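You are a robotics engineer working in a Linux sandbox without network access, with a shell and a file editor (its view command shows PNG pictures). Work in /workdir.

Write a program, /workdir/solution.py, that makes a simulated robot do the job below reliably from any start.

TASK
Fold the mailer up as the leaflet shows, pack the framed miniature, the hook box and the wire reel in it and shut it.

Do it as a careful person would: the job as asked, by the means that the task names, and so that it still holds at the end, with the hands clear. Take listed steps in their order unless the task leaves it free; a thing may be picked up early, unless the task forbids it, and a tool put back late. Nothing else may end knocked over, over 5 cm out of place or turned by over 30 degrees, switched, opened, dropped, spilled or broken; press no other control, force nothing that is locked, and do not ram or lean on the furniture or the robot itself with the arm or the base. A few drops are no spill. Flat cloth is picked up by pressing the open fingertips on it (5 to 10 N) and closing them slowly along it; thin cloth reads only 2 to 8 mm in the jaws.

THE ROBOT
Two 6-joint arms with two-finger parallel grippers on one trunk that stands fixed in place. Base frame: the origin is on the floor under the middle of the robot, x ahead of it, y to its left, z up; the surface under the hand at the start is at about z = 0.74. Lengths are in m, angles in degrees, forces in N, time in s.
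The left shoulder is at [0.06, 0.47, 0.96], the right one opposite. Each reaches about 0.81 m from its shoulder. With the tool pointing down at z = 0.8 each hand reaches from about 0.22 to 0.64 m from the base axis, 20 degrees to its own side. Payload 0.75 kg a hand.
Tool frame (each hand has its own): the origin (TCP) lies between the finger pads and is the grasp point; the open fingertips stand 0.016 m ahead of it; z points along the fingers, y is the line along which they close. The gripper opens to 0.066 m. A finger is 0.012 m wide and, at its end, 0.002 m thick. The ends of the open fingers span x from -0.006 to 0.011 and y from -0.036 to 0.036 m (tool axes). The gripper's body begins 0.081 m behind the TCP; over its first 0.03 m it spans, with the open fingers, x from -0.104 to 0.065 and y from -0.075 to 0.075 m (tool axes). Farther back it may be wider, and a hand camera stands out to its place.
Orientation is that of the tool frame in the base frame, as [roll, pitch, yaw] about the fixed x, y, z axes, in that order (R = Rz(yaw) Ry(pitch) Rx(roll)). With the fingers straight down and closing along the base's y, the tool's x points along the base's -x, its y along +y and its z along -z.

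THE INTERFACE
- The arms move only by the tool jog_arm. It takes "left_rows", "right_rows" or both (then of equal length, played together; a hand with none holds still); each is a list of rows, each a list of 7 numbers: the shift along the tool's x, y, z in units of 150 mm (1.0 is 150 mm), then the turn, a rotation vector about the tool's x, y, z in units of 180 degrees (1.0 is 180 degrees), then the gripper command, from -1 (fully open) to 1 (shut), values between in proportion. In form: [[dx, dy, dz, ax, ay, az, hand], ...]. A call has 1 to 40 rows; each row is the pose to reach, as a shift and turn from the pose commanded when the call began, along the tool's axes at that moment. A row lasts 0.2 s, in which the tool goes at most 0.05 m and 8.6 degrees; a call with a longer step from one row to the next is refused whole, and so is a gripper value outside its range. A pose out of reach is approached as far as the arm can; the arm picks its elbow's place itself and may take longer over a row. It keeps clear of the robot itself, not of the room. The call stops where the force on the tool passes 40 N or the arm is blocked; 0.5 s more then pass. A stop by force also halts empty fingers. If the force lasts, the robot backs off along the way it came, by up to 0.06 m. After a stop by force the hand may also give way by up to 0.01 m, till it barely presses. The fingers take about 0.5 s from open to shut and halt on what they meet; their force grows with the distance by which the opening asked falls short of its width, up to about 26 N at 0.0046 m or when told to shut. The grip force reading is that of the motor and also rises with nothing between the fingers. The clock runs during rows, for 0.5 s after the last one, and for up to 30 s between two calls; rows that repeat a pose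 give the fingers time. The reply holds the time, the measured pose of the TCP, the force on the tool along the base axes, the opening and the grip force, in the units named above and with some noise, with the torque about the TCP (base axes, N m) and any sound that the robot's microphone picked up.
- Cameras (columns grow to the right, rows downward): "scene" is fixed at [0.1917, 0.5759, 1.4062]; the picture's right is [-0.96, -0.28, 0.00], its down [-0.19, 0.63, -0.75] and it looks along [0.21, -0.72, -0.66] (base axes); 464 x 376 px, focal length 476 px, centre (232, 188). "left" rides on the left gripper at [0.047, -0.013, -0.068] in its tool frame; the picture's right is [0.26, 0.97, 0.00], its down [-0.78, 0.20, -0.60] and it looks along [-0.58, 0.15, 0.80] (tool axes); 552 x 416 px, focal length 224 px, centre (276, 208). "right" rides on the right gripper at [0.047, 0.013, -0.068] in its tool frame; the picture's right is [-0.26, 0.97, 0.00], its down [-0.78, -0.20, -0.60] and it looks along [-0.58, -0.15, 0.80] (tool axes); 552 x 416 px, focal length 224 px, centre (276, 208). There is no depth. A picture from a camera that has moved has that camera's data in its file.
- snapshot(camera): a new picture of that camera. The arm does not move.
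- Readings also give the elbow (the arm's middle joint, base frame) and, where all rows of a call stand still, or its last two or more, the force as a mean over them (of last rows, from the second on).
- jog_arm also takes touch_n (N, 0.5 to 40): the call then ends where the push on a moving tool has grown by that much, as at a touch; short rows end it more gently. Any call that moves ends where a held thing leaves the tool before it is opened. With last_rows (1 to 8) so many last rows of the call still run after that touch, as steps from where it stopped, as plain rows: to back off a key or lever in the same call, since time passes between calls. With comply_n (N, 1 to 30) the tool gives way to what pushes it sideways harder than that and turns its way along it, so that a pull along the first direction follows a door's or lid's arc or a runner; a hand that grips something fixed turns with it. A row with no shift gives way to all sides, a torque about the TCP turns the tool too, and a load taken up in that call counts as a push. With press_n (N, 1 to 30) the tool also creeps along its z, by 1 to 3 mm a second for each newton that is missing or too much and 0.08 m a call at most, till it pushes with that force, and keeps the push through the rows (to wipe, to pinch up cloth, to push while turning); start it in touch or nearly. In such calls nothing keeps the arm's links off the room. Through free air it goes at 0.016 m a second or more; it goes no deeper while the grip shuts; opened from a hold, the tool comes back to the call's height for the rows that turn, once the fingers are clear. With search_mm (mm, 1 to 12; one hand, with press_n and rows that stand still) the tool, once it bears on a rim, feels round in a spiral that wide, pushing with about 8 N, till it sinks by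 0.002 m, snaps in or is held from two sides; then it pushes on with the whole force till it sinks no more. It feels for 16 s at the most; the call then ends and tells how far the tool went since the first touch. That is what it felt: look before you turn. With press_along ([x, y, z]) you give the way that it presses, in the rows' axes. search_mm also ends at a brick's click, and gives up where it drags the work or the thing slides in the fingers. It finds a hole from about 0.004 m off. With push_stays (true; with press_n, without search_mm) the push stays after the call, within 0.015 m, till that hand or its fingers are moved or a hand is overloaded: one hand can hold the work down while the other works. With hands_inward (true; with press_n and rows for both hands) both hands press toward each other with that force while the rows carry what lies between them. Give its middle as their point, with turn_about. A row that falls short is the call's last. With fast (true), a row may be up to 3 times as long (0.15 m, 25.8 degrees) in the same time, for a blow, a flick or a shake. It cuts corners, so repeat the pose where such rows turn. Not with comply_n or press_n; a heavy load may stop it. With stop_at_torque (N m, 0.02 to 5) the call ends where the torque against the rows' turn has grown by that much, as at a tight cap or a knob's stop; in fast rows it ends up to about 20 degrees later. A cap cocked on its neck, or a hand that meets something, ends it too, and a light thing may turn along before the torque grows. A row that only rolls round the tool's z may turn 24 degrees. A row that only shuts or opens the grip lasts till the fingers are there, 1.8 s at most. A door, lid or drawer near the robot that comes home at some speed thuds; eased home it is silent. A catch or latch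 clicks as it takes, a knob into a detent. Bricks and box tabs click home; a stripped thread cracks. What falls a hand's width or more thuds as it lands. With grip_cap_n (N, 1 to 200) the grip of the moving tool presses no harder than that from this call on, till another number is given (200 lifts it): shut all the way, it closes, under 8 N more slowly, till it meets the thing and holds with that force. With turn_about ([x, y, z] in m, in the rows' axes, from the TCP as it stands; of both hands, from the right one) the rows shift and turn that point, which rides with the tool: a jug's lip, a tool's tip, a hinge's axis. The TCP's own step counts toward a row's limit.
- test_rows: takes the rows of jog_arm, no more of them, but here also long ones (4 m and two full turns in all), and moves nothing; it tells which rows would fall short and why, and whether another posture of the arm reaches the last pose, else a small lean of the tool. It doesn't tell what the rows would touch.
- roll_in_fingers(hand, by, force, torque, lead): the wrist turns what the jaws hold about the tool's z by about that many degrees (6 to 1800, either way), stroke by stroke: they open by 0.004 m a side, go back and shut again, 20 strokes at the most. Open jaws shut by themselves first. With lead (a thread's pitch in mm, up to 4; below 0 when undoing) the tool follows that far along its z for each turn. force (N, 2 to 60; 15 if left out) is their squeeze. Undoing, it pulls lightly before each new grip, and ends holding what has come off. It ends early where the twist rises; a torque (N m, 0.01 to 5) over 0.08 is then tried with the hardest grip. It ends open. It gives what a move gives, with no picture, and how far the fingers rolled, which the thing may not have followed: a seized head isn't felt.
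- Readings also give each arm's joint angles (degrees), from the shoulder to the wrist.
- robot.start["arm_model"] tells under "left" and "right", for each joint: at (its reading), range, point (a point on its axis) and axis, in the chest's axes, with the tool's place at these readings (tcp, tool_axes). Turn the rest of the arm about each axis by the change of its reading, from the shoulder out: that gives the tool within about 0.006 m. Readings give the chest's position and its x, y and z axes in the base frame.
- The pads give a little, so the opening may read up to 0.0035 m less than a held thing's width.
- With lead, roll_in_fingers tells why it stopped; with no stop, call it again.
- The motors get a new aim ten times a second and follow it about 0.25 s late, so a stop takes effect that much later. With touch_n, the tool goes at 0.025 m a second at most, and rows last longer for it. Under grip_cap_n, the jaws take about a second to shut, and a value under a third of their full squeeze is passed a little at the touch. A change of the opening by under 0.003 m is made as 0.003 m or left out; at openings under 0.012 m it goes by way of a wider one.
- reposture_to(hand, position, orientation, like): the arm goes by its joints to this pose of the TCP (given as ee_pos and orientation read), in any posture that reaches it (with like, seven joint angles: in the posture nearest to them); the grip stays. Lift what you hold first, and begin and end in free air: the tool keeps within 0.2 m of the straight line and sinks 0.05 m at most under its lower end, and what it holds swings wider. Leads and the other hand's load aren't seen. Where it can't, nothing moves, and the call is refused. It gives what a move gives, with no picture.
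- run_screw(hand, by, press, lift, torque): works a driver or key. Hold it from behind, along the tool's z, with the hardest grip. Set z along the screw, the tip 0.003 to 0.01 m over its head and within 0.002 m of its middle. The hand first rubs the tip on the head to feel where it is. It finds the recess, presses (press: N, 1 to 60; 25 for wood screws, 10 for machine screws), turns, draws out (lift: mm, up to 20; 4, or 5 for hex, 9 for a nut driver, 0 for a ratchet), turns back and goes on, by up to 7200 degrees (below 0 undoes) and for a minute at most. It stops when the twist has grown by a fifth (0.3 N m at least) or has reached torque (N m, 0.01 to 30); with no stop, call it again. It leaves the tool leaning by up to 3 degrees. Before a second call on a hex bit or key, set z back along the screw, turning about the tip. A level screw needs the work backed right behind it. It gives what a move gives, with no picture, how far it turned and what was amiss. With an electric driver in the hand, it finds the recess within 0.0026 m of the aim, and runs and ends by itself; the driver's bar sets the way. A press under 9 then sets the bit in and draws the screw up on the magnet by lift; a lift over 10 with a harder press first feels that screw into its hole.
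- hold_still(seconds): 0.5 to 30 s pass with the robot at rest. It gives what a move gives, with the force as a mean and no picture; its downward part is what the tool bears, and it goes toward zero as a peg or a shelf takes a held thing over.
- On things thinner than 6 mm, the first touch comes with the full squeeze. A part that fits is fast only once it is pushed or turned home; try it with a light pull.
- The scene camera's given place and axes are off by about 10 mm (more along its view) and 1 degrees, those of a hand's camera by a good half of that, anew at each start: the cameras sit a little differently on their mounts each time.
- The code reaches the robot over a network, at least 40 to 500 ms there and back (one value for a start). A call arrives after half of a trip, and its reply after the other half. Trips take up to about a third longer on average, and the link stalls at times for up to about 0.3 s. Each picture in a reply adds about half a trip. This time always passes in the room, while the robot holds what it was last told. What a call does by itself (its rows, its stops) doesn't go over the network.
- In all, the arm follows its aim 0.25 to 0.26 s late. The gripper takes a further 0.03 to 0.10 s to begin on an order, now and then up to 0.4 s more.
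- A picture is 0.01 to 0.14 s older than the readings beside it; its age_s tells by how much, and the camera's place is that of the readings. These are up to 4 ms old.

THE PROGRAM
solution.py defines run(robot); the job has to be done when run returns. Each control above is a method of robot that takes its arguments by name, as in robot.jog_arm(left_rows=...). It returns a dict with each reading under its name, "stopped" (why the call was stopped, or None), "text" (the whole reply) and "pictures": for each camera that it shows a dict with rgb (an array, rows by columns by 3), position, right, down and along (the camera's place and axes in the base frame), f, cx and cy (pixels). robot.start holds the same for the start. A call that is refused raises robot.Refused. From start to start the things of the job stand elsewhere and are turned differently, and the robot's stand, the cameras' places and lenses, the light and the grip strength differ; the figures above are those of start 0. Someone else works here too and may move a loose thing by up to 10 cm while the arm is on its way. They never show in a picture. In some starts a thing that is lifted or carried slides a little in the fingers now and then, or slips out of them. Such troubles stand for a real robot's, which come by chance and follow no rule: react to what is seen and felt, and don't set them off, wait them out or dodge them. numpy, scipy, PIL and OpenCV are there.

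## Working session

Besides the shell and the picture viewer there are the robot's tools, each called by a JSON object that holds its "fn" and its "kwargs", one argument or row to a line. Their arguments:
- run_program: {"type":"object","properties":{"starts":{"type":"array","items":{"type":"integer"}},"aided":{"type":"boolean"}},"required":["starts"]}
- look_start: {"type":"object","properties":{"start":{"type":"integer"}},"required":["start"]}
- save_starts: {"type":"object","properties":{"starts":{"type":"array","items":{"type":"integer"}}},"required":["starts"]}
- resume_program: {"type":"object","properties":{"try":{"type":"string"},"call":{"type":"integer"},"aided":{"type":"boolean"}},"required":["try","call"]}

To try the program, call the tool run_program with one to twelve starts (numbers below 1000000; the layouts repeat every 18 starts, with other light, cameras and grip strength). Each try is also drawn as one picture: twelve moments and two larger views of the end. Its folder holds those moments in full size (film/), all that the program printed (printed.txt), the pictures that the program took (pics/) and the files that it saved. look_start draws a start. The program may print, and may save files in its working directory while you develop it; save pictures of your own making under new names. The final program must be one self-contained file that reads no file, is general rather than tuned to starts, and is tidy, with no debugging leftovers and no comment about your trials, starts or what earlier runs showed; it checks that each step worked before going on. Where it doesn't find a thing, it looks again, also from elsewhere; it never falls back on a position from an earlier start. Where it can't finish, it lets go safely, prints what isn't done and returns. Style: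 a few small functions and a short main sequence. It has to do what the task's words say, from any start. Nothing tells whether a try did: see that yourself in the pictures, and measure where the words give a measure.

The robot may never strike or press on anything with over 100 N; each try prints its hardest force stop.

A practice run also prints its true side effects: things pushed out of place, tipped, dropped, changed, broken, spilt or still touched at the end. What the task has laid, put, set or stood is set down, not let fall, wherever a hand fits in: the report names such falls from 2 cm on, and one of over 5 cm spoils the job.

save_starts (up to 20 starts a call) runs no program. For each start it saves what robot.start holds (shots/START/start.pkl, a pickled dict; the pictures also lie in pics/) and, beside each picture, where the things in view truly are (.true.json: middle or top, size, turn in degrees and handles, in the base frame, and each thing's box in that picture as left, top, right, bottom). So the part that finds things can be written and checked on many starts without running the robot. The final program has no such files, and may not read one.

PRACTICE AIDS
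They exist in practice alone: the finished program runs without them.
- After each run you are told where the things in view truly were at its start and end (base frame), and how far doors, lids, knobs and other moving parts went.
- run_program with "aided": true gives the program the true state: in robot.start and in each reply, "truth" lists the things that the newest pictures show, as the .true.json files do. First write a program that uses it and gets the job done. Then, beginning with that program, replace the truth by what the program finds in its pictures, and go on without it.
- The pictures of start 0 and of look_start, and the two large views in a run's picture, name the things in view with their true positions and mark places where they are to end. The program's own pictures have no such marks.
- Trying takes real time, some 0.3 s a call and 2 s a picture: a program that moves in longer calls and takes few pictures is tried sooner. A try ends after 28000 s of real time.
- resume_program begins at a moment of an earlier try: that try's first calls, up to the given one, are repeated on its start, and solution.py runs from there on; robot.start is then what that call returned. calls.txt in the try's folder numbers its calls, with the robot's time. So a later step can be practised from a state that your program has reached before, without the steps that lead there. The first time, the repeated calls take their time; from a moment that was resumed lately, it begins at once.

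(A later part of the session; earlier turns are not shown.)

```bash
cd /workdir; for f in lib0.py lib1.py lib2.py cal.py st.py mk.sh; do echo "#### $f"; cat $f; done
```

```text
#### lib0.py
import numpy as np, cv2, pickle
from scipy.spatial.transform import Rotation as Rot, Slerp
np.set_printoptions(precision=4, suppress=True, linewidth=160)
def rpy(o): return Rot.from_euler('xyz', o, degrees=True).as_matrix()
def to_rpy(R): return Rot.from_matrix(R).as_euler('xyz', degrees=True)
def rot(ax, deg):
    ax=np.asarray(ax,float); return Rot.from_rotvec(ax/np.linalg.norm(ax)*np.radians(deg)).as_matrix()
DOWN=np.diag([-1.,1,-1])
X,Y,Z=np.eye(3)
LOG=[]
class Bot:
    def __init__(s, robot):
        s.r=robot; s.last=robot.start
        s.cmd={h:s.meas(h) for h in ('left','right')}
        s.grip={'left':-1.,'right':-1.}
    def meas(s,h): return np.array(s.last[h+'_ee_pos']), rpy(s.last[h+'_orientation'])
    def path(s,h,way,step=0.03,turn=7.):
        p,R=s.cmd[h]; g=s.grip[h]; out=[]
        for w in way:
            p1=np.array(w[0],float); R1=w[1]; g=w[2] if len(w)>2 and w[2] is not None else g
            rv=Rot.from_matrix(R.T@R1).as_rotvec()
            n=max(1,int(np.ceil(max(np.linalg.norm(p1-p)/step,np.degrees(np.linalg.norm(rv))/turn))))
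            for i in range(1,n+1): out.append((p+(p1-p)*i/n, R@Rot.from_rotvec(rv*i/n).as_matrix(), g))
            p,R=p1,R1
        return out
    def go(s,left=None,right=None,step=0.03,turn=7.,**kw):
        P={h:s.path(h,w,step,turn) for h,w in (('left',left),('right',right)) if w}
        n=max(len(v) for v in P.values())
        for h in P: P[h]+= [P[h][-1]]*(n-len(P[h]))
        for k in range(0,n,40):
            a={}
            for h in P:
                p0,R0=s.cmd[h]
                a[h+'_rows']=[[*map(float,R0.T@(p-p0)/0.15),*map(float,Rot.from_matrix(R0.T@R).as_rotvec()/np.pi),float(g)] for p,R,g in P[h][k:k+40]]
            s.last=s.r.jog_arm(**a,**kw)
            for h in P:
                p,R,g=P[h][k:k+40][-1]; s.cmd[h]=(p,R); s.grip[h]=g
            LOG.append(({h:s.cmd[h] for h in s.cmd},{k:v for k,v in s.last.items() if k!='pictures'}))
            if s.last['stopped']:
                print('STOP',s.last['stopped'])
                for h in P: s.cmd[h]=s.meas(h)
                break
        return s.last
    def rep(s,h,p,R,**kw):
        s.last=s.r.reposture_to(hand=h,position=[float(v) for v in p],orientation=[float(v) for v in to_rpy(R)],**kw)
        s.cmd[h]=(np.array(p,float),R); return s.last
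    def err(s,h):
        p,R=s.meas(h); p0,R0=s.cmd[h]
        return (p-p0)*1000, np.degrees(Rot.from_matrix(R@R0.T).as_rotvec())
#### lib1.py
def unit(v): v=np.array(v,float); return v/np.linalg.norm(v)
def aim(z,y):
    """tool axes with the fingers along z, closing as nearly as may be along y"""
    z=unit(z); x=unit(np.cross(y,z)); return np.c_[x,np.cross(z,x),z]
def dirn(az,el): 
    az,el=np.radians([az,el]); return np.array([np.cos(az)*np.cos(el),np.sin(az)*np.cos(el),-np.sin(el)])
SHORT={'mailer front wall':'front','mailer back wall':'back','mailer lid':'lid','mailer tuck flap':'tuck'}
for sd,s_ in (('left','L'),('right','R')):
    for a_,b_ in (('outer wall','outer'),('wall top','top'),('inner wall','inner'),('front ear','fear'),('back ear','bear'),('lid wing','wing')): SHORT[f'mailer {sd} {a_}']=b_+s_
class Exp(Bot):
    def __init__(s,robot,start,M,state=None):
        super().__init__(robot); s.cal={h:np.array(CAL[start,h]) for h in ('left','right')}; s.Rm,s.tm=rot(Z,M[2]),np.array([M[0],M[1],TABLE])
        s.grip={h:float(np.clip(1-2*s.last[h+'_width']/0.066,-1,1)) for h in ('left','right')}
        s.tip={h:np.array([0.003,0,0.016]) for h in ('left','right')}
    def dq(s,h,q):
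        d=s.cal[h][:6].copy(); d[1:]+=s.cal[h][13:18]*loads(h,q)[1:]; return d
    def true(s,h):
        q=ikr(h,*s.meas(h)); p,R=fk(h,q+s.dq(h,q)); return s.Rm.T@(p+R@s.tip[h]-s.tm-s.cal[h][18:21]),s.Rm.T@R
    def tocmd(s,h,p,R):
        R=s.Rm@R; p=s.Rm@(np.array(p,float)/1000)+s.tm+s.cal[h][18:21]-R@s.tip[h]; q=ikr(h,p,R); qd=np.degrees(q)
        if qd[1]>69 or qd[2]<13 or not 10<qd[4]<124 or abs(qd[5])>170 or abs(qd[3])>170: print('LIMIT',h,qd.round())
        return fk(h,q-s.dq(h,q))
    def mv(s,L=None,R=None,tag='',**kw):
        a={h:[(*s.tocmd(h,w[0],w[1]),w[2] if len(w)>2 else None) for w in way] for h,way in (('left',L),('right',R)) if way}
        r=s.go(**a,**kw)
        if 'reach' in r['text']: print([l for l in r['text'].split('\n') if 'reach' in l])
        if tag: s.say(tag,list(a))
        return r
    def say(s,tag,hands=('left','right')):
        r=s.last
        print(tag,*[f"{h[0].upper()} {(s.true(h)[0]*1000).round(1)} F{(s.Rm.T@r[h+'_ft_force']).round(0)} w{r[h+'_width']*1000:.1f}" for h in hands],s.angles(r),*[l for l in r['text'].split('\n') if 'sound' in l or 'hear' in l or 'click' in l])
    def angles(s,r):
        T={t['name']:t for t in r.get('truth',[])}; o=' '.join(f"{SHORT[n]}={T[n]['now']:.0f}" for n in SHORT if n in T and abs(T[n]['now'])>0.6)
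        if 'mailer' in T:
            m=T['mailer']; o+=f" M{(s.Rm.T@(m['centre']-s.tm)*1000).round().astype(int).tolist()} {m['yaw']+90-to_rpy(s.Rm)[2]:.0f} t{m['tilt']}"
        return o
    def snap(s,*cams):
        for c in cams: r=s.r.snapshot(camera=c)
        print('   snap',cams,s.angles(r)); return r
    def at(s,h): return s.true(h)[0]*1000
    def mv1(s,h,way,**kw): return s.mv(**{h[0].upper():way},**kw)
    def fine(s,h,p,R,n=2,tag=''):
        """returns the command offset that puts the tip there"""
        p=np.array(p,float); off=np.zeros(3)
        for i in range(n+1):
            s.mv1(h,[(p+off,R)]); e=p-s.at(h)
            if np.linalg.norm(e)<1 or i==n: break
            off+=e
        if tag: s.say(tag+str(off.round(1)),[h])
        return off
    def M(s):
        m=[t for t in s.last['truth'] if t['name']=='mailer']
        return (s.Rm.T@(m[0]['centre']-s.tm)*1000)*[1,1,0] if m else np.zeros(3)
#### lib2.py
GIVE=np.radians([0.6,0.2,0.27,0.9,0.55,1.0])
HANDS=('left','right'); SIDE={'left':1,'right':-1}
class Arm:
    def __init__(s,h,reading,cal):
        s.h,s.cal,s.grip=h,np.array(cal),float(np.clip(1-2*reading[h+'_width']/0.066,-1,1))
        s.band=s.bias=np.zeros(6); s.read(reading); s.sync(); s.cmd=s.seen
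    def read(s,r):
        s.seen=np.array(r[s.h+'_ee_pos']),rpy(r[s.h+'_orientation']); s.q=ikr(s.h,*s.seen); s.force=np.array(r[s.h+'_ft_force']); s.width=r[s.h+'_width']
    def sync(s): s.aim=s.goal=s.q; s.push=np.zeros(3); s.way=np.zeros(6); s.cmd=s.order(s.q)
    def order(s,q):
        t=loads(s.h,q)
        sag=np.array([0,.2,-.25,0,-.05,0])+t*[0,.129,.245,.7,.45,0]; band=np.array([.28,.11,.3,.15,.17,.27])+abs(t)*[0,.09,.065,0,0,0]
        return fk(s.h,q+np.radians(s.way*band-sag))
    def dq(s,q):
        d=s.cal[:6].copy(); d[1:]+=s.cal[13:18]*loads(s.h,q)[1:]; return d
    def pose(s,q):
        p,R=fk(s.h,q+s.dq(q)); return p-s.cal[18:21],R
    def joints(s,p,R):
        q=ikr(s.h,p+s.cal[18:21],R); return q-s.dq(q)
class Exp2:
    def __init__(s,robot,start,M):
        s.r=robot; s.last=robot.start; s.A={h:Arm(h,s.last,CAL[start,h]) for h in HANDS}
        s.Rm,s.tm=rot(Z,M[2]),np.array([M[0],M[1],TABLE]); s.tip={h:np.array([0.003,0,0.016]) for h in HANDS}; s.log=[]; s.known={}; s.told={}; s.where=M; s.trace=[]; s.stage=''
        s.states=[]; old=[x for x in STATES if x[0]<=s.last['clock']+0.05]
        if old:
            _,A,s.Rm,s.tm,s.tip,s.known,s.where=old[-1]; s.told=dict(s.known)
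            for h in HANDS: s.A[h].__dict__.update(A[h]); s.A[h].read(s.last)
        else:
            for h in HANDS: s.resync(h)
    def take(s,r):
        s.last=r
        for l in r['text'].split('\n'):
            if not l.startswith(('stops so far','clock','left_','right_','chest','left joints','right joints')) and l.strip(): print('   !',l)
        for a in s.A.values(): a.read(r)
        return r
    def local(s,h,q):
        p,R=s.A[h].pose(q); return s.Rm.T@(p+R@s.tip[h]-s.tm)*1000,s.Rm.T@R
    def at(s,h): return s.local(h,s.A[h].q)[0]
    def joints(s,h,p,R,F=np.zeros(3)):
        R=s.Rm@R; p=s.Rm@np.array(p,float)/1000+s.tm; q=s.A[h].joints(p-R@s.tip[h],R)
        return q+GIVE*(jacobian(h,q,p)[:3].T@s.Rm@F)
    def mv(s,L=None,R=None,tag='',step=25,turn=6,learn=False,xtag='',free=False,**kw):
        W={h:w for h,w in zip(HANDS,(L,R)) if w}; n=max(map(len,W.values())); rows={h:[] for h in W}
        cur={h:(*s.local(h,s.A[h].goal),s.A[h].grip,s.A[h].push) for h in W}
        for k in range(n):
            seg={}
            for h in W:
                w=W[h][min(k,len(W[h])-1)]; p,Rr,g,F=cur[h]; p1=np.array(w[0],float); R1=Rr if len(w)<2 or w[1] is None else w[1]; g=w[2] if len(w)>2 and w[2] is not None else g; F1=np.array(w[3],float) if len(w)>3 else np.zeros(3)
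                seg[h]=(p,p1-p,Rr,Rot.from_matrix(Rr.T@R1).as_rotvec(),g,F,F1-F); cur[h]=(p1,R1,g,F1)
            m=max(1,*[int(np.ceil(max((np.linalg.norm(v[1])+np.linalg.norm(v[3])*40)/step,np.linalg.norm(v[6])/3,np.degrees(np.linalg.norm(v[3]))/turn)-1e-3)) for v in seg.values()])
            if k in (free if isinstance(free,tuple) else (0,) if free else ()):
                Q={h:(s.joints(h,p,Rr),s.joints(h,*cur[h][:2])) for h,(p,d,Rr,*_) in seg.items()}
                m=max(m,*[int(np.degrees(abs(b-a).sum())/7)+1 for a,b in Q.values()])
                for h,(a,b) in Q.items(): rows[h]+=[(a+(b-a)*i/m,seg[h][4]) for i in range(1,m+1)]
                continue
            for h,(p,d,Rr,rv,g,F,dF) in seg.items():
                rows[h]+=[(s.joints(h,p+d*i/m,Rr@Rot.from_rotvec(rv*i/m).as_matrix(),F+dF*i/m),g) for i in range(1,m+1)]
        for h in W:
            s.A[h].goal=s.joints(h,*cur[h][:2]); s.A[h].push=cur[h][3]
            Q=np.degrees([q for q,g in rows[h]]); bad=(Q[:,1]>69)|(Q[:,2]<13)|(Q[:,4]<8)|(Q[:,4]>124)|(abs(Q[:,5])>170)|(abs(Q[:,3])>170)
            if bad.any(): print('LIMIT',h,Q[bad][-1].round())
        k=0
        while k<len(rows[h]):
            args={}
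            for h in W:
                a=s.A[h]; p0,R0=a.cmd; args[h+'_rows']=[]
                for q,g in rows[h][k:k+40]:
                    a.way=np.clip(a.way+(q-a.aim)/np.radians(0.04),-1,1); a.aim,a.grip=q,g
                    a.cmd=p,Rr=a.order(q)
                    args[h+'_rows'].append([*map(float,R0.T@(p-p0)/0.15),*map(float,Rot.from_matrix(R0.T@Rr).as_rotvec()/np.pi),float(g)])
            r=s.take(s.r.jog_arm(**args,**kw))
            s.note(tag or xtag,r,{h:rows[h][k:k+40] for h in W})
            if r['stopped']:
                s.rebase(W)
                if 'left the tool' in r['stopped']: k+=int(r['stopped'].split('row ')[1].split()[0])-1; continue
                for h in W: s.A[h].goal=s.A[h].q; s.A[h].push=np.zeros(3)
                break
            if 'reach' in r['text']:
                for h in W: s.resync(h)
                break
            k+=40
        for h in W: s.log.append((h,s.A[h].aim,s.A[h].way.copy(),s.A[h].q,s.A[h].band.copy(),s.A[h].bias.copy(),learn))
        if tag: s.say(tag,list(W))
        return r
    def jaw(s,h,w,n=1,tag='',**kw):
        a=s.A[h]; a.grip=gripcmd(w); r=s.take(s.r.jog_arm(**{h+'_rows':[[0,0,0,0,0,0,a.grip]]*n},**kw)); s.note(tag,r,{})
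        if r['stopped']: s.rebase([h])
        if tag: s.say(tag,[h])
    def rebase(s,moved):
        for a in s.A.values(): a.way=np.zeros(6); a.aim=a.q; a.cmd=a.order(a.q)
        for h,a in s.A.items():
            if h not in moved and a.push.any(): F=a.push; a.push=np.zeros(3); s.mv1(h,[(*s.local(h,a.goal),None,F)])
    def resync(s,h):
        a=s.A[h]; a.sync()
        try: s.take(s.r.reposture_to(hand=h,position=a.cmd[0].tolist(),orientation=to_rpy(a.cmd[1]).tolist()))
        except s.r.Refused: print('no resync',h)
    def note(s,tag,r,rows):
        for t in r.get('truth',[]):
            if t['name'] in SHORT: s.known[SHORT[t['name']]]=t['now']
            if t['name']=='mailer': s.where=(*t['centre'][:2],t['yaw']+90)
        s.trace.append((tag or s.stage,r['clock'],dict(s.known),s.where,{h:[(*s.A[h].pose(q),33*(1-g)) for q,g in rows.get(h,[])[:-1]]+[(*s.A[h].pose(s.A[h].q),s.A[h].width*1000)] for h in HANDS}))
        pickle.dump(s.trace,open('trace.pkl','wb'))
        s.states.append(pickle.loads(pickle.dumps((r['clock'],{h:s.A[h].__dict__ for h in HANDS},s.Rm,s.tm,s.tip,s.known,s.where)))); pickle.dump(s.states,open('states.pkl','wb'))
    def refit(s):
        s.note('',s.last,{}); s.Rm,s.tm=rot(Z,s.where[2]),np.array([*s.where[:2],TABLE])
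    def mv1(s,h,way,**kw): return s.mv(**{h[0].upper():way},**kw)
    def say(s,tag,hands=HANDS):
        r=s.last
        print(tag,*[f"{h[0].upper()}{s.at(h).round(1).tolist()} e{(s.at(h)-s.local(h,s.A[h].goal)[0]).round().astype(int).tolist()} F{(s.Rm.T@s.A[h].force).round().astype(int).tolist()} w{s.A[h].width*1000:.0f}".replace(', ',',') for h in hands],s.angles(r))
    def angles(s,r):
        T={t['name']:t for t in r.get('truth',[])}; o=' '.join(f"{SHORT[n]}={T[n]['now']:.0f}" for n in SHORT if n in T and abs(T[n]['now']-s.told.get(n,0))>0.9); s.told.update({n:T[n]['now'] for n in SHORT if n in T and abs(T[n]['now']-s.told.get(n,0))>0.9})
        if 'mailer' in T:
            m=T['mailer']; d=(s.Rm.T@(m['centre']-s.tm)*1000).round().astype(int); y=round(m['yaw']+90-to_rpy(s.Rm)[2])
            if abs(d).max()>1 or y or m['tilt']: o+=f" M{d.tolist()} {y} t{m['tilt']}".replace(', ',',')
        return o
    def snap(s,*cams):
        for c in cams: r=s.r.snapshot(camera=c)
        s.last=dict(s.last,truth=r.get('truth',[])); s.note('',s.last,{}); print('   snap',s.angles(r)); return r
    def wait(s,t): return s.take(s.r.hold_still(seconds=t))
    def M(s):
        m=[t for t in s.last['truth'] if t['name']=='mailer']
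        return (s.Rm.T@(m[0]['centre']-s.tm)*1000)*[1,1,0] if m else np.zeros(3)
def pol(r,a): return r*np.cos(np.radians(a)),r*np.sin(np.radians(a))
def V(*a): return np.array(a,float)
def gripcmd(w): return float(np.clip(1-2*w/66,-1,1))
#### cal.py
CAL={
(0,'left'):[0.00153, 0.0168, -0.00063, 0.0184, 0.0405, 0.06234, -0.00332, 0.00394, -0.00011, 0.01002, 0.01002, -0.01121, 0.10401, -0.00015, -0.00499, -0.00798, -0.00251, -0.00082, -0.00097, 0.00012, -0.00109],
(0,'right'):[-0.02249, -0.01405, -0.00563, 0.06421, 0.02051, 0.00747, 0.00219, 0.00151, -0.00435, 0.0039, 0.00519, 0.00728, 0.44819, 0.00099, 0.00032, -0.01041, 0.00141, -0.01076, -0.00011, 0.00242, 0.00277],
(2,'left'):[-0.00439, 0.01264, -0.00196, 0.05192, 0.03952, -0.04649, -0.00564, -0.00125, 0.00306, -0.00016, 0.00272, -0.01685, 0.36678, -0.001, 0.00015, 0.0018, 0.00062, -0.00624, -0.00198, 0.00226, 9e-05],
(2,'right'):[-0.00513, 0.00326, -0.00617, 0.01281, 0.01788, 0.04172, -0.0078, -0.00279, 0.00331, -0.00303, 0.00183, -0.00669, 0.3267, -0.00044, 0.00026, -0.00601, -0.00737, 0.00041, -0.00013, 0.0002, 0.00143],
}
#### st.py
import base64
STATES=pickle.loads(base64.b64decode(b'gASV7SEAAAAAAABdlCgoR0B64AAAAAAAfZQojARsZWZ0lH2UKIwBaJRoAowDY2FslIwWbnVtcHkuX2NvcmUubXVsdGlhcnJheZSMDF9yZWNvbnN0cnVjdJSTlIwFbnVtcHmUjAduZGFycmF5lJOUSwCFlEMBYpSHlFKUKEsBSxWFlGgJjAVkdHlwZZSTlIwCZjiUiYiHlFKUKEsDjAE8lE5OTkr/////Sv////9LAHSUYolDqHr83qY/+3G/ibX4FADjiT9YHM78ag5gv4VCBBxClao/QGoTJ/c7pD/LnC6Lic2nv5mByvj3GXe/exSuR+F6VL9v05/9SBFpP/Fo44i1+CS/gJ9x4UBIZj83GsBbIEGRv5rrNNJSedc//Knx0k1iUL9hMlUwKqkjP5LLf0i/fV0/qU2c3O9QRD/lJ9U+HY95vyrj32dcOGC/pMLYQpCDYj8P1v85zJcXP5R0lGKMBGdyaXCUSv////+MBGJhbmSUaAhoC0sAhZRoDYeUUpQoSwFLBoWUaBWJQzAAAAAAAAAAAAAAAAAAAAAAAAAAAAAAAAAAAAAAAAAAAAAAAAAAAAAAAAAAAAAAAACUdJRijARiaWFzlGgejARzZWVulGgIaAtLAIWUaA2HlFKUKEsBSwOFlGgViUMYd76fGi/d1D9Ra5p3nKLDP1Frmnecou0/lHSUYmgIaAtLAIWUaA2HlFKUKEsBSwNLA4aUaBWJQ0jhulaP28Pkv2BXO9KDzuc/VIi3+bZqxD/UK/mW0fvkPzPyJH6b5uQ/RtMkh1Q82L/CJsdBr7LYv7P1aGG4EMK/FZOzBHgs7b+UdJRihpSMAXGUaAhoC0sAhZRoDYeUUpQoSwFLBoWUaBWJQzAAd7oLv5fpv6R+f9qLK6o/GtTwc5VLAED/yKdTBRnPvy75M2MvdeU/Z+vZC1N1xz+UdJRijAVmb3JjZZRoCGgLSwCFlGgNh5RSlChLAUsDhZRoFYlDGDMzMzMzMwdAzczMzMzMCMAzMzMzMzPTv5R0lGKMBXdpZHRolEc/sOVgQYk3TIwDYWltlGgIaAtLAIWUaA2HlFKUKEsBSwaFlGgViUMwApNYVK6p6b+Q/nGqcI6qP+usWOrmSQBAyHlj1lTZzr+Vpdnop4nlPxiHPpdxZcc/lHSUYowEZ29hbJRoCGgLSwCFlGgNh5RSlChLAUsGhZRoFYlDMLP4zEEx2+a/TJB+yGRMur9hyMKzDMcBQNBe0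RHdj9i//PsdBLeL4z/OUwLRk7/gv5R0lGKMBHB1c2iUaAhoC0sAhZRoDYeUUpQoSwFLA4WUaBWJQxgAAAAAAAAAAAAAAAAAAAAAAAAAAAAAAACUdJRijAN3YXmUaAhoC0sAhZRoDYeUUpQoSwFLBoWUaBWJQzAAAAAAAADwPwAAAAAAAPC/AAAAAAAA8D8AAAAAAADwvwAAAAAAAPC/AAAAAAAA8L+UdJRijANjbWSUaAhoC0sAhZRoDYeUUpQoSwFLA4WUaBWJQxiRv8HqNP3UPy4HEvWGj8M/bVa3OOb37T+UdJRiaAhoC0sAhZRoDYeUUpQoSwFLA0sDhpRoFYlDSH7auabJveS/+2eApW6y5z/6N8l3CrfGP5GGwL08iOQ/EOIiuO8C5T/Lt7DAf1/ZvzC4JwE5P9q/qT/L+DtRwr+w5JsL3NLsv5R0lGKGlHWMBXJpZ2h0lH2UKGgEaGpoBWgIaAtLAIWUaA2HlFKUKEsBSxWFlGgViUOopdqn4zEDdb+il1Est7RqP/YLdsO2RXm/B3x+GCE8ij8eigJ9Ik+SPyOhLedSXKU/3nGKjuTyf79e1y/YDdtmv68I/reSHWs/NSkF3V7SaL8IILWJk/tdP54kXTP5Znu/1JrmHafo1D9LsDic+dU8v0PFOH8TCjE/rvAuF/GdeL+OWItPATB+v3ReY5eo3jo/Q8U4fxMKIb8tQxzr4jYqPz0P7s7abVc/lHSUYmgaSwFoG2gIaAtLAIWUaA2HlFKUKEsBSwaFlGgViUMwAAAAAAAAAAAAAAAAAAAAAAAAAAAAAAAAAAAAAAAAAAAAAAAAAAAAAAAAAAAAAAAAlHSUYmgiaHRoI2gIaAtLAIWUaA2HlFKUKEsBSwOFlGgViUMYkX77OnDO2D8PnDOitDe4vzMzMzMzM+k/lHSUYmgIaAtLAIWUaA2HlFKUKEsBSwNLA4aUaBWJQ0g6x2M5m1Dnv/2uWvWhGcW/VJ6V+zBG5T8HAlhbffXBv1Qlfe7bjO8/lrSmspA4tz/6d1mGInTlv44bl+Vd15u/uOJHEy+657+UdJRihpRoMWgIaAtLAIWUaA2HlFKUKEsBSwaFlGgViUMw54KIjBMl8T8WzwSCpo/jP9OvC/Cazv0/z0PqPVDm9L9ISqfjdALjP25ojeUrBgBAlHSUYmg4aAhoC0sAhZRoDYeUUpQoSwFLA4WUaBWJQxgAAAAAAADgP83MzMzMzOw/ZmZmZmZmGECUdJRiaD9HP119v0h/y5JoQGgIaAtLAIWUaA2HlFKUKEsBSwaFlGgViUMwinwWF2UP8T+/jbeEBLPjP0lr9HZsuf0/aGH8YOGz9L/951pPEsriP+n/vbi56P8/lHSUYmhHaAhoC0sAhZRoDYeUUpQoSwFLBoWUaBWJQzCKfBYXZQ/xP7+Nt4QEs+M/SWv0dmy5/T9oYfxg4bP0v/znWk8SyuI/5/+9uLno/z+UdJRiaE5oCGgLSwCFlGgNh5RSlChLAUsDhZRoFYlDGAAAAAAAAAAAAAAAAAAAAAAAAAAAAAAAAJR0lGJoVWgIaAtLAIWUaA2HlFKUKEsBSwaFlGgViUMwAAAAAAAA8D8AAAAAAADwPwAAAAAAAPA/AAAAAAAA8L8AAAAAAADwPwAAAAAAAPA/lHSUYmhcaAhoC0sAhZRoDYeUUpQoSwFLA4WUaBWJQxg+g6G8pdTYP0CHSymm8Le/pjERksk96T+UdJRiaAhoC0sAhZRoDYeUUpQoSwFLA0sDhpRoFYlDSHSXlYLkWee/xDrl+obgxL/B7GAChj/lP/rNmfMxZsG/nIuwzDSQ7z9BKHyyGci3P7YPGyVqceW/c/lycVMCl7/PHeKp773nv5R0lGKGlHV1aAhoC0sAhZRoDYeUUpQoSwFLA0sDhpRoFYlDSMVn+JQf0+8/bFc8m2DCur8AAAAAAAAAAGxXPJtgwro/xWf4lB/T7z8AAAAAAAAAAAAAAAAAAAAAAAAAAAAAAAD////////vP5R0lGJoCGgLSwCFlGgNh5RSlChLAUsDhZRoFYlDGLbz/dR46dY//Knx0k1iYL+uR+F6FK7nP5R0lGJ9lChoAmgIaAtLAIWUaA2HlFKUKEsBSwOFlGgViUMY+n5qvHSTaD8AAAAAAAAAAPyp8dJNYpA/lHSUYmhqaAhoC0sAhZRoDYeUUpQoSwFLA4WUaBWJQxj6fmq8dJNoPwAAAAAAAAAA/Knx0k1igD+UdJRidX2UKIwGaW5uZXJMlEdAO2ZmZmZmZowEdG9wTJRHP/zMzMzMzM2MBm91dGVyTJRHP7mZmZmZmZqMBWZlYXJMlEdAVszMzMzMzYwFYmVhckyUR0BXTMzMzMzNjAZpbm5lclKUR0AyzMzMzMzNjAR0b3BSlEdAF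GZmZmZmZowGb3V0ZXJSlEcAAAAAAAAAAIwFYmVhclKUR0BWWZmZmZmajAVmcm9udJRHQFPgAAAAAACMBWZlYXJSlEdAVlMzMzMzM4wEYmFja5RHQFXmZmZmZmaMA2xpZJRHP7mZmZmZmZqMBXdpbmdMlEc/uZmZmZmZmowFd2luZ1KURwAAAAAAAAAAdUc/1ul41P3ztke/YGJN0vGp/EdAGAAAAAAAAIeUdJQoR0B7EZmZmZmafZQojARsZWZ0lH2UKGgEaOKMA2NhbJRoCGgLSwCFlGgNh5RSlChLAUsVhZRoEowCZjiUiYiHlFKUKEsDaBZOTk5K/////0r/////SwB0lGKJQ6h6/N6mP/txv4m1+BQA44k/WBzO/GoOYL+FQgQcQpWqP0BqEyf3O6Q/y5wui4nNp7+Zgcr49xl3v3sUrkfhelS/b9Of/UgRaT/xaOOItfgkv4CfceFASGY/NxrAWyBBkb+a6zTSUnnXP/yp8dJNYlC/YTJVMCqpIz+Sy39Iv31dP6lNnNzvUEQ/5SfVPh2Peb8q499nXDhgv6TC2EKQg2I/D9b/OcyXFz+UdJRijARncmlwlEr/////jARiYW5klGgIaAtLAIWUaA2HlFKUKEsBSwaFlGjriUMwAAAAAAAAAAAAAAAAAAAAAAAAAAAAAAAAAAAAAAAAAAAAAAAAAAAAAAAAAAAAAAAAlHSUYowEYmlhc5Ro84wEc2VlbpRoCGgLSwCFlGgNh5RSlChLAUsDhZRo64lDGBrAWyBB8dM/waikTkATyT8T8kHPZtXtP5R0lGJoCGgLSwCFlGgNh5RSlChLAUsDSwOGlGjriUNIj99lJsh67798CH+IO9+evz1nJAfvqcY/8WE+/7Vbu793bkcSjX/sPxVxxmeUS9y/2xEjlUN6wr8P1eJBzgvdv+8lkAdOI+y/lHSUYoaUaDFoCGgLSwCFlGgNh5RSlChLAUsGhZRo64lDMKiEOcEdt+a//uQKag0Kur+ntLN6E8YBQIdN3z8NMtm/QzJjFOeJ4z/KOUWdGC3gv5R0lGKMBWZvcmNllGgIaAtLAIWUaA2HlFKUKEsBSwOFlGjriUMYmpmZmZmZCUDNzMzMzMwIwGZmZmZmZua/lHSUYowFd2lkdGiURz+w5WBBiTdMjANhaW2UaAhoC0sAhZRoDYeUUpQoSwFLBoWUaOuJQzCz+MxBMdvmv0iQfshkTLq/YcjCswzHAUDQXtER3Y/Yv/z7HQS3i+M/0FMC0ZO/4L+UdJRijARnb2FslGgIaAtLAIWUaA2HlFKUKEsBSwaFlGjriUMws/jMQTHb5r9MkH7IZEy6v2HIwrMMxwFA0F7REd2P2L/8+x0Et4vjP85TAtGTv+C/lHSUYowEcHVzaJRoCGgLSwCFlGgNh5RSlChLAUsDhZRo64lDGAAAAAAAAAAAAAAAAAAAAAAAAAAAAAAAAJR0lGKMA3dheZRoCGgLSwCFlGgNh5RSlChLAUsGhZRo64lDMAAAAAAAAPA/AAAAAAAA8L8AAAAAAADwPwAAAAAAAPC/AAAAAAAA8L8AAAAAAADwv5R0lGKMA2NtZJRoCGgLSwCFlGgNh5RSlChLAUsDhZRo64lDGHe/80RdDdQ/6LdcwwMVyT83epT0YBfuP5R0lGJoCGgLSwCFlGgNh5RSlChLAUsDSwOGlGjriUNImW0793NY779PzaMWb3+kv+thoKiGPck/hplFlOZHwL9YGR/A+z3sP03JUsNU+Ny/g7LTSuf0w7+ixFw5lfvdv+bkVMfT0+u/lHSUYoaUdYwFcmlnaHSUfZQoaARqPgEAAGjkaAhoC0sAhZRoDYeUUpQoSwFLFYWUaOuJQ6il2qfjMQN1v6KXUSy3tGo/9gt2w7ZFeb8HfH4YITyKPx6KAn0iT5I/I6Et51JcpT/ecYqO5PJ/v17XL9gN22a/rwj+t5Idaz81KQXdXtJovwggtYmT+10/niRdM/lme7/UmuYdp+jUP0uwOJz51Ty/Q8U4fxMKMT+u8C4X8Z14v45Yi08BMH6/dF5jl6jeOj9DxTh/Ewohvy1DHOviNio/PQ/uztptVz+UdJRiaO9LAWjwaAhoC0sAhZRoDYeUUpQoSwFLBoWUaOuJQzAAAAAAAAAAAAAAAAAAAAAAAAAAAAAAAAAAAAAAAAAAAAAAAAAAAAAAAAAAAAAAAACUdJRiaPdqSAEAAGj4aAhoC0sAhZRoDYeUUpQoSwFLA4WUaOuJQxiRfvs6cM7YPw+cM6K0N7i/MzMzMzMz6T+UdJRiaAhoC0sAhZRoDYeUUpQoSwFLA0sDhpRo64lDSDrHYzmbUOe//a5a9aEZxb9UnpX7MEblPwcCWFt99cG/VCV97tuM7z+WtKaykDi3P/p3WYYidOW/j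huX5V3Xm7+44kcTL7rnv5R0lGKGlGgxaAhoC0sAhZRoDYeUUpQoSwFLBoWUaOuJQzDngoiMEyXxPxbPBIKmj+M/068L8JrO/T/PQ+o9UOb0v0hKp+N0AuM/bmiN5SsGAECUdJRiagwBAABoCGgLSwCFlGgNh5RSlChLAUsDhZRo64lDGAAAAAAAAPA/mpmZmZmZyT8AAAAAAAAWQJR0lGJqEwEAAEc/XX2/SH/LkmoUAQAAaAhoC0sAhZRoDYeUUpQoSwFLBoWUaOuJQzCKfBYXZQ/xP7+Nt4QEs+M/SWv0dmy5/T9oYfxg4bP0v/3nWk8SyuI/6f+9uLno/z+UdJRiahsBAABoCGgLSwCFlGgNh5RSlChLAUsGhZRo64lDMIp8FhdlD/E/v423hASz4z9Ja/R2bLn9P2hh/GDhs/S//OdaTxLK4j/n/724uej/P5R0lGJqIgEAAGgIaAtLAIWUaA2HlFKUKEsBSwOFlGjriUMYAAAAAAAAAAAAAAAAAAAAAAAAAAAAAAAAlHSUYmopAQAAaAhoC0sAhZRoDYeUUpQoSwFLBoWUaOuJQzAAAAAAAADwPwAAAAAAAPA/AAAAAAAA8D8AAAAAAADwvwAAAAAAAPA/AAAAAAAA8D+UdJRiajABAABoCGgLSwCFlGgNh5RSlChLAUsDhZRo64lDGD6Dobyl1Ng/QIdLKabwt7+mMRGSyT3pP5R0lGJoCGgLSwCFlGgNh5RSlChLAUsDSwOGlGjriUNIdJeVguRZ57/EOuX6huDEv8HsYAKGP+U/+s2Z8zFmwb+ci7DMNJDvP0EofLIZyLc/tg8bJWpx5b9z+XJxUwKXv88d4qnvvee/lHSUYoaUdXVoCGgLSwCFlGgNh5RSlChLAUsDSwOGlGjriUNIxWf4lB/T7z9sVzybYMK6vwAAAAAAAAAAbFc8m2DCuj/FZ/iUH9PvPwAAAAAAAAAAAAAAAAAAAAAAAAAAAAAAAP///////+8/lHSUYmgIaAtLAIWUaA2HlFKUKEsBSwOFlGjriUMYtvP91Hjp1j/8qfHSTWJgv65H4XoUruc/lHSUYn2UKGjiaAhoC0sAhZRoDYeUUpQoSwFLA4WUaOuJQxj6fmq8dJNoPwAAAAAAAAAA/Knx0k1ikD+UdJRiaj4BAABoCGgLSwCFlGgNh5RSlChLAUsDhZRo64lDGPp+arx0k2g/AAAAAAAAAAD8qfHSTWKAP5R0lGJ1fZQojAZpbm5lckyUR0A7ZmZmZmZmjAR0b3BMlEc//MzMzMzMzYwGb3V0ZXJMlEc/uZmZmZmZmowFZmVhckyUR0BWzMzMzMzNjAViZWFyTJRHQFdMzMzMzM2MBmlubmVyUpRHQDLMzMzMzM2MBHRvcFKUR0AUZmZmZmZmjAZvdXRlclKURwAAAAAAAAAAjAViZWFyUpRHQFZTMzMzMzOMBWZyb250lEdAU+AAAAAAAIwFZmVhclKUR0BWUzMzMzMzjARiYWNrlEdAVeZmZmZmZowDbGlklEc/uZmZmZmZmowFd2luZ0yURz+5mZmZmZmajAV3aW5nUpRHAAAAAAAAAAB1Rz/W6XjU/fO2R79gYk3S8an8R0AYAAAAAAAAh5R0lChHQHsRmZmZmZp9lCiMBGxlZnSUfZQoaARqtgEAAIwDY2FslGgIaAtLAIWUaA2HlFKUKEsBSxWFlGgSjAJmOJSJiIeUUpQoSwNoFk5OTkr/////Sv////9LAHSUYolDqHr83qY/+3G/ibX4FADjiT9YHM78ag5gv4VCBBxClao/QGoTJ/c7pD/LnC6Lic2nv5mByvj3GXe/exSuR+F6VL9v05/9SBFpP/Fo44i1+CS/gJ9x4UBIZj83GsBbIEGRv5rrNNJSedc//Knx0k1iUL9hMlUwKqkjP5LLf0i/fV0/qU2c3O9QRD/lJ9U+HY95vyrj32dcOGC/pMLYQpCDYj8P1v85zJcXP5R0lGKMBGdyaXCUSv////+MBGJhbmSUaAhoC0sAhZRoDYeUUpQoSwFLBoWUar8BAACJQzAAAAAAAAAAAAAAAAAAAAAAAAAAAAAAAAAAAAAAAAAAAAAAAAAAAAAAAAAAAAAAAACUdJRijARiaWFzlGrHAQAAjARzZWVulGgIaAtLAIWUaA2HlFKUKEsBSwOFlGq/AQAAiUMYGsBbIEHx0z/BqKROQBPJPxPyQc9m1e0/lHSUYmgIaAtLAIWUaA2HlFKUKEsBSwNLA4aUar8BAACJQ0iP32UmyHrvv3wIf4g7356/PWckB++pxj/xYT7/tVu7v3duRxKNf+w/FXHGZ5RL3L/bESOVQ3rCvw/V4kHOC92/7yWQB04j7L+UdJRihpRoMWgIaAtLAIWUaA2HlFKUKEsBSwaFlGq/AQAAiUMwq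IQ5wR235r/+5ApqDQq6v6e0s3oTxgFAh03fPw0y2b9DMmMU54njP8o5RZ0YLeC/lHSUYowFZm9yY2WUaAhoC0sAhZRoDYeUUpQoSwFLA4WUar8BAACJQxiamZmZmZkJQM3MzMzMzAjAZmZmZmZm5r+UdJRijAV3aWR0aJRHP7DlYEGJN0yMA2FpbZRoCGgLSwCFlGgNh5RSlChLAUsGhZRqvwEAAIlDMLP4zEEx2+a/SJB+yGRMur9hyMKzDMcBQNBe0RHdj9i//PsdBLeL4z/QUwLRk7/gv5R0lGKMBGdvYWyUaAhoC0sAhZRoDYeUUpQoSwFLBoWUar8BAACJQzCz+MxBMdvmv0yQfshkTLq/YcjCswzHAUDQXtER3Y/Yv/z7HQS3i+M/zlMC0ZO/4L+UdJRijARwdXNolGgIaAtLAIWUaA2HlFKUKEsBSwOFlGq/AQAAiUMYAAAAAAAAAAAAAAAAAAAAAAAAAAAAAAAAlHSUYowDd2F5lGgIaAtLAIWUaA2HlFKUKEsBSwaFlGq/AQAAiUMwAAAAAAAA8D8AAAAAAADwvwAAAAAAAPA/AAAAAAAA8L8AAAAAAADwvwAAAAAAAPC/lHSUYowDY21klGgIaAtLAIWUaA2HlFKUKEsBSwOFlGq/AQAAiUMYd7/zRF0N1D/ot1zDAxXJPzd6lPRgF+4/lHSUYmgIaAtLAIWUaA2HlFKUKEsBSwNLA4aUar8BAACJQ0iZbTv3c1jvv0/NoxZvf6S/62GgqIY9yT+GmUWU5kfAv1gZH8D7Pew/TclSw1T43L+DstNK5/TDv6LEXDmV+92/5uRUx9PT67+UdJRihpR1jAVyaWdodJR9lChoBGoSAgAAargBAABoCGgLSwCFlGgNh5RSlChLAUsVhZRqvwEAAIlDqKXap+MxA3W/opdRLLe0aj/2C3bDtkV5vwd8fhghPIo/HooCfSJPkj8joS3nUlylP95xio7k8n+/Xtcv2A3bZr+vCP63kh1rPzUpBd1e0mi/CCC1iZP7XT+eJF0z+WZ7v9Sa5h2n6NQ/S7A4nPnVPL9DxTh/EwoxP67wLhfxnXi/jliLTwEwfr90XmOXqN46P0PFOH8TCiG/LUMc6+I2Kj89D+7O2m1XP5R0lGJqwwEAAEsBasQBAABoCGgLSwCFlGgNh5RSlChLAUsGhZRqvwEAAIlDMAAAAAAAAAAAAAAAAAAAAAAAAAAAAAAAAAAAAAAAAAAAAAAAAAAAAAAAAAAAAAAAAJR0lGJqywEAAGocAgAAaswBAABoCGgLSwCFlGgNh5RSlChLAUsDhZRqvwEAAIlDGJF++zpwztg/D5wzorQ3uL8zMzMzMzPpP5R0lGJoCGgLSwCFlGgNh5RSlChLAUsDSwOGlGq/AQAAiUNIOsdjOZtQ57/9rlr1oRnFv1SelfswRuU/BwJYW331wb9UJX3u24zvP5a0prKQOLc/+ndZhiJ05b+OG5flXdebv7jiRxMvuue/lHSUYoaUaDFoCGgLSwCFlGgNh5RSlChLAUsGhZRqvwEAAIlDMOeCiIwTJfE/Fs8EgqaP4z/Trwvwms79P89D6j1Q5vS/SEqn43QC4z9uaI3lKwYAQJR0lGJq4AEAAGgIaAtLAIWUaA2HlFKUKEsBSwOFlGq/AQAAiUMYAAAAAAAA8D+amZmZmZnJPwAAAAAAABZAlHSUYmrnAQAARz9dfb9If8uSaugBAABoCGgLSwCFlGgNh5RSlChLAUsGhZRqvwEAAIlDMIp8FhdlD/E/v423hASz4z9Ja/R2bLn9P2hh/GDhs/S//edaTxLK4j/p/724uej/P5R0lGJq7wEAAGgIaAtLAIWUaA2HlFKUKEsBSwaFlGq/AQAAiUMwinwWF2UP8T+/jbeEBLPjP0lr9HZsuf0/aGH8YOGz9L/851pPEsriP+f/vbi56P8/lHSUYmr2AQAAaAhoC0sAhZRoDYeUUpQoSwFLA4WUar8BAACJQxgAAAAAAAAAAAAAAAAAAAAAAAAAAAAAAACUdJRiav0BAABoCGgLSwCFlGgNh5RSlChLAUsGhZRqvwEAAIlDMAAAAAAAAPA/AAAAAAAA8D8AAAAAAADwPwAAAAAAAPC/AAAAAAAA8D8AAAAAAADwP5R0lGJqBAIAAGgIaAtLAIWUaA2HlFKUKEsBSwOFlGq/AQAAiUMYPoOhvKXU2D9Ah0sppvC3v6YxEZLJPek/lHSUYmgIaAtLAIWUaA2HlFKUKEsBSwNLA4aUar8BAACJQ0h0l5WC5Fnnv8Q65fqG4MS/wexgAoY/5T/6zZnzMWbBv5yLsMw0kO8/QSh8shnItz+2DxslanHlv3P5cnFTApe/zx3iqe+957+UdJRihpR1dWgIaAtLAIWUaA2HlFKUKEsBS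wNLA4aUar8BAACJQ0jFZ/iUH9PvP2xXPJtgwrq/AAAAAAAAAABsVzybYMK6P8Vn+JQf0+8/AAAAAAAAAAAAAAAAAAAAAAAAAAAAAAAA////////7z+UdJRiaAhoC0sAhZRoDYeUUpQoSwFLA4WUar8BAACJQxi28/3UeOnWP/yp8dJNYmC/rkfhehSu5z+UdJRifZQoarYBAABoCGgLSwCFlGgNh5RSlChLAUsDhZRqvwEAAIlDGPp+arx0k2g/AAAAAAAAAAD8qfHSTWKQP5R0lGJqEgIAAGgIaAtLAIWUaA2HlFKUKEsBSwOFlGq/AQAAiUMY+n5qvHSTaD8AAAAAAAAAAPyp8dJNYoA/lHSUYnV9lCiMBmlubmVyTJRHQDtmZmZmZmaMBHRvcEyURz/8zMzMzMzNjAZvdXRlckyURz+5mZmZmZmajAVmZWFyTJRHQFbMzMzMzM2MBWJlYXJMlEdAV0zMzMzMzYwGaW5uZXJSlEdAMszMzMzMzYwEdG9wUpRHQBRmZmZmZmaMBm91dGVyUpRHAAAAAAAAAACMBWJlYXJSlEdAVlMzMzMzM4wFZnJvbnSUR0BT4AAAAAAAjAVmZWFyUpRHQFZTMzMzMzOMBGJhY2uUR0BV5mZmZmZmjANsaWSURz+5mZmZmZmajAV3aW5nTJRHP7mZmZmZmZqMBXdpbmdSlEcAAAAAAAAAAHVHP9bpeNT987ZHv2BiTdLxqfxHQBgAAAAAAACHlHSUZS4='))
#### mk.sh
#!/bin/bash
# mk.sh experiment.py [run-prefix call]
python3 - "$2" "$3" > st.py <<'PY'
import sys,glob,pickle,base64
if not sys.argv[1]: print('STATES=[]')
else:
    run=sorted(glob.glob('runs/'+sys.argv[1]+'*'))[-1]; C=[l.split() for l in open(run+'/calls.txt') if l[:1].isdigit()]
    n=int(sys.argv[2]) if sys.argv[2] else int(C[-1][0]); nxt=[float(c[1]) for c in C if int(c[0])==n][0]
    S=[x for x in pickle.load(open(run+'/states.pkl','rb')) if x[0]<=nxt+0.3][-3:]
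    print('import base64\nSTATES=pickle.loads(base64.b64decode(%r))'%base64.b64encode(pickle.dumps(S)))
    print(run,n,nxt,[x[0] for x in S],file=sys.stderr)
PY
cat lib0.py kin.py model.py cal.py st.py lib1.py lib2.py ops.py $1 > solution.py
```

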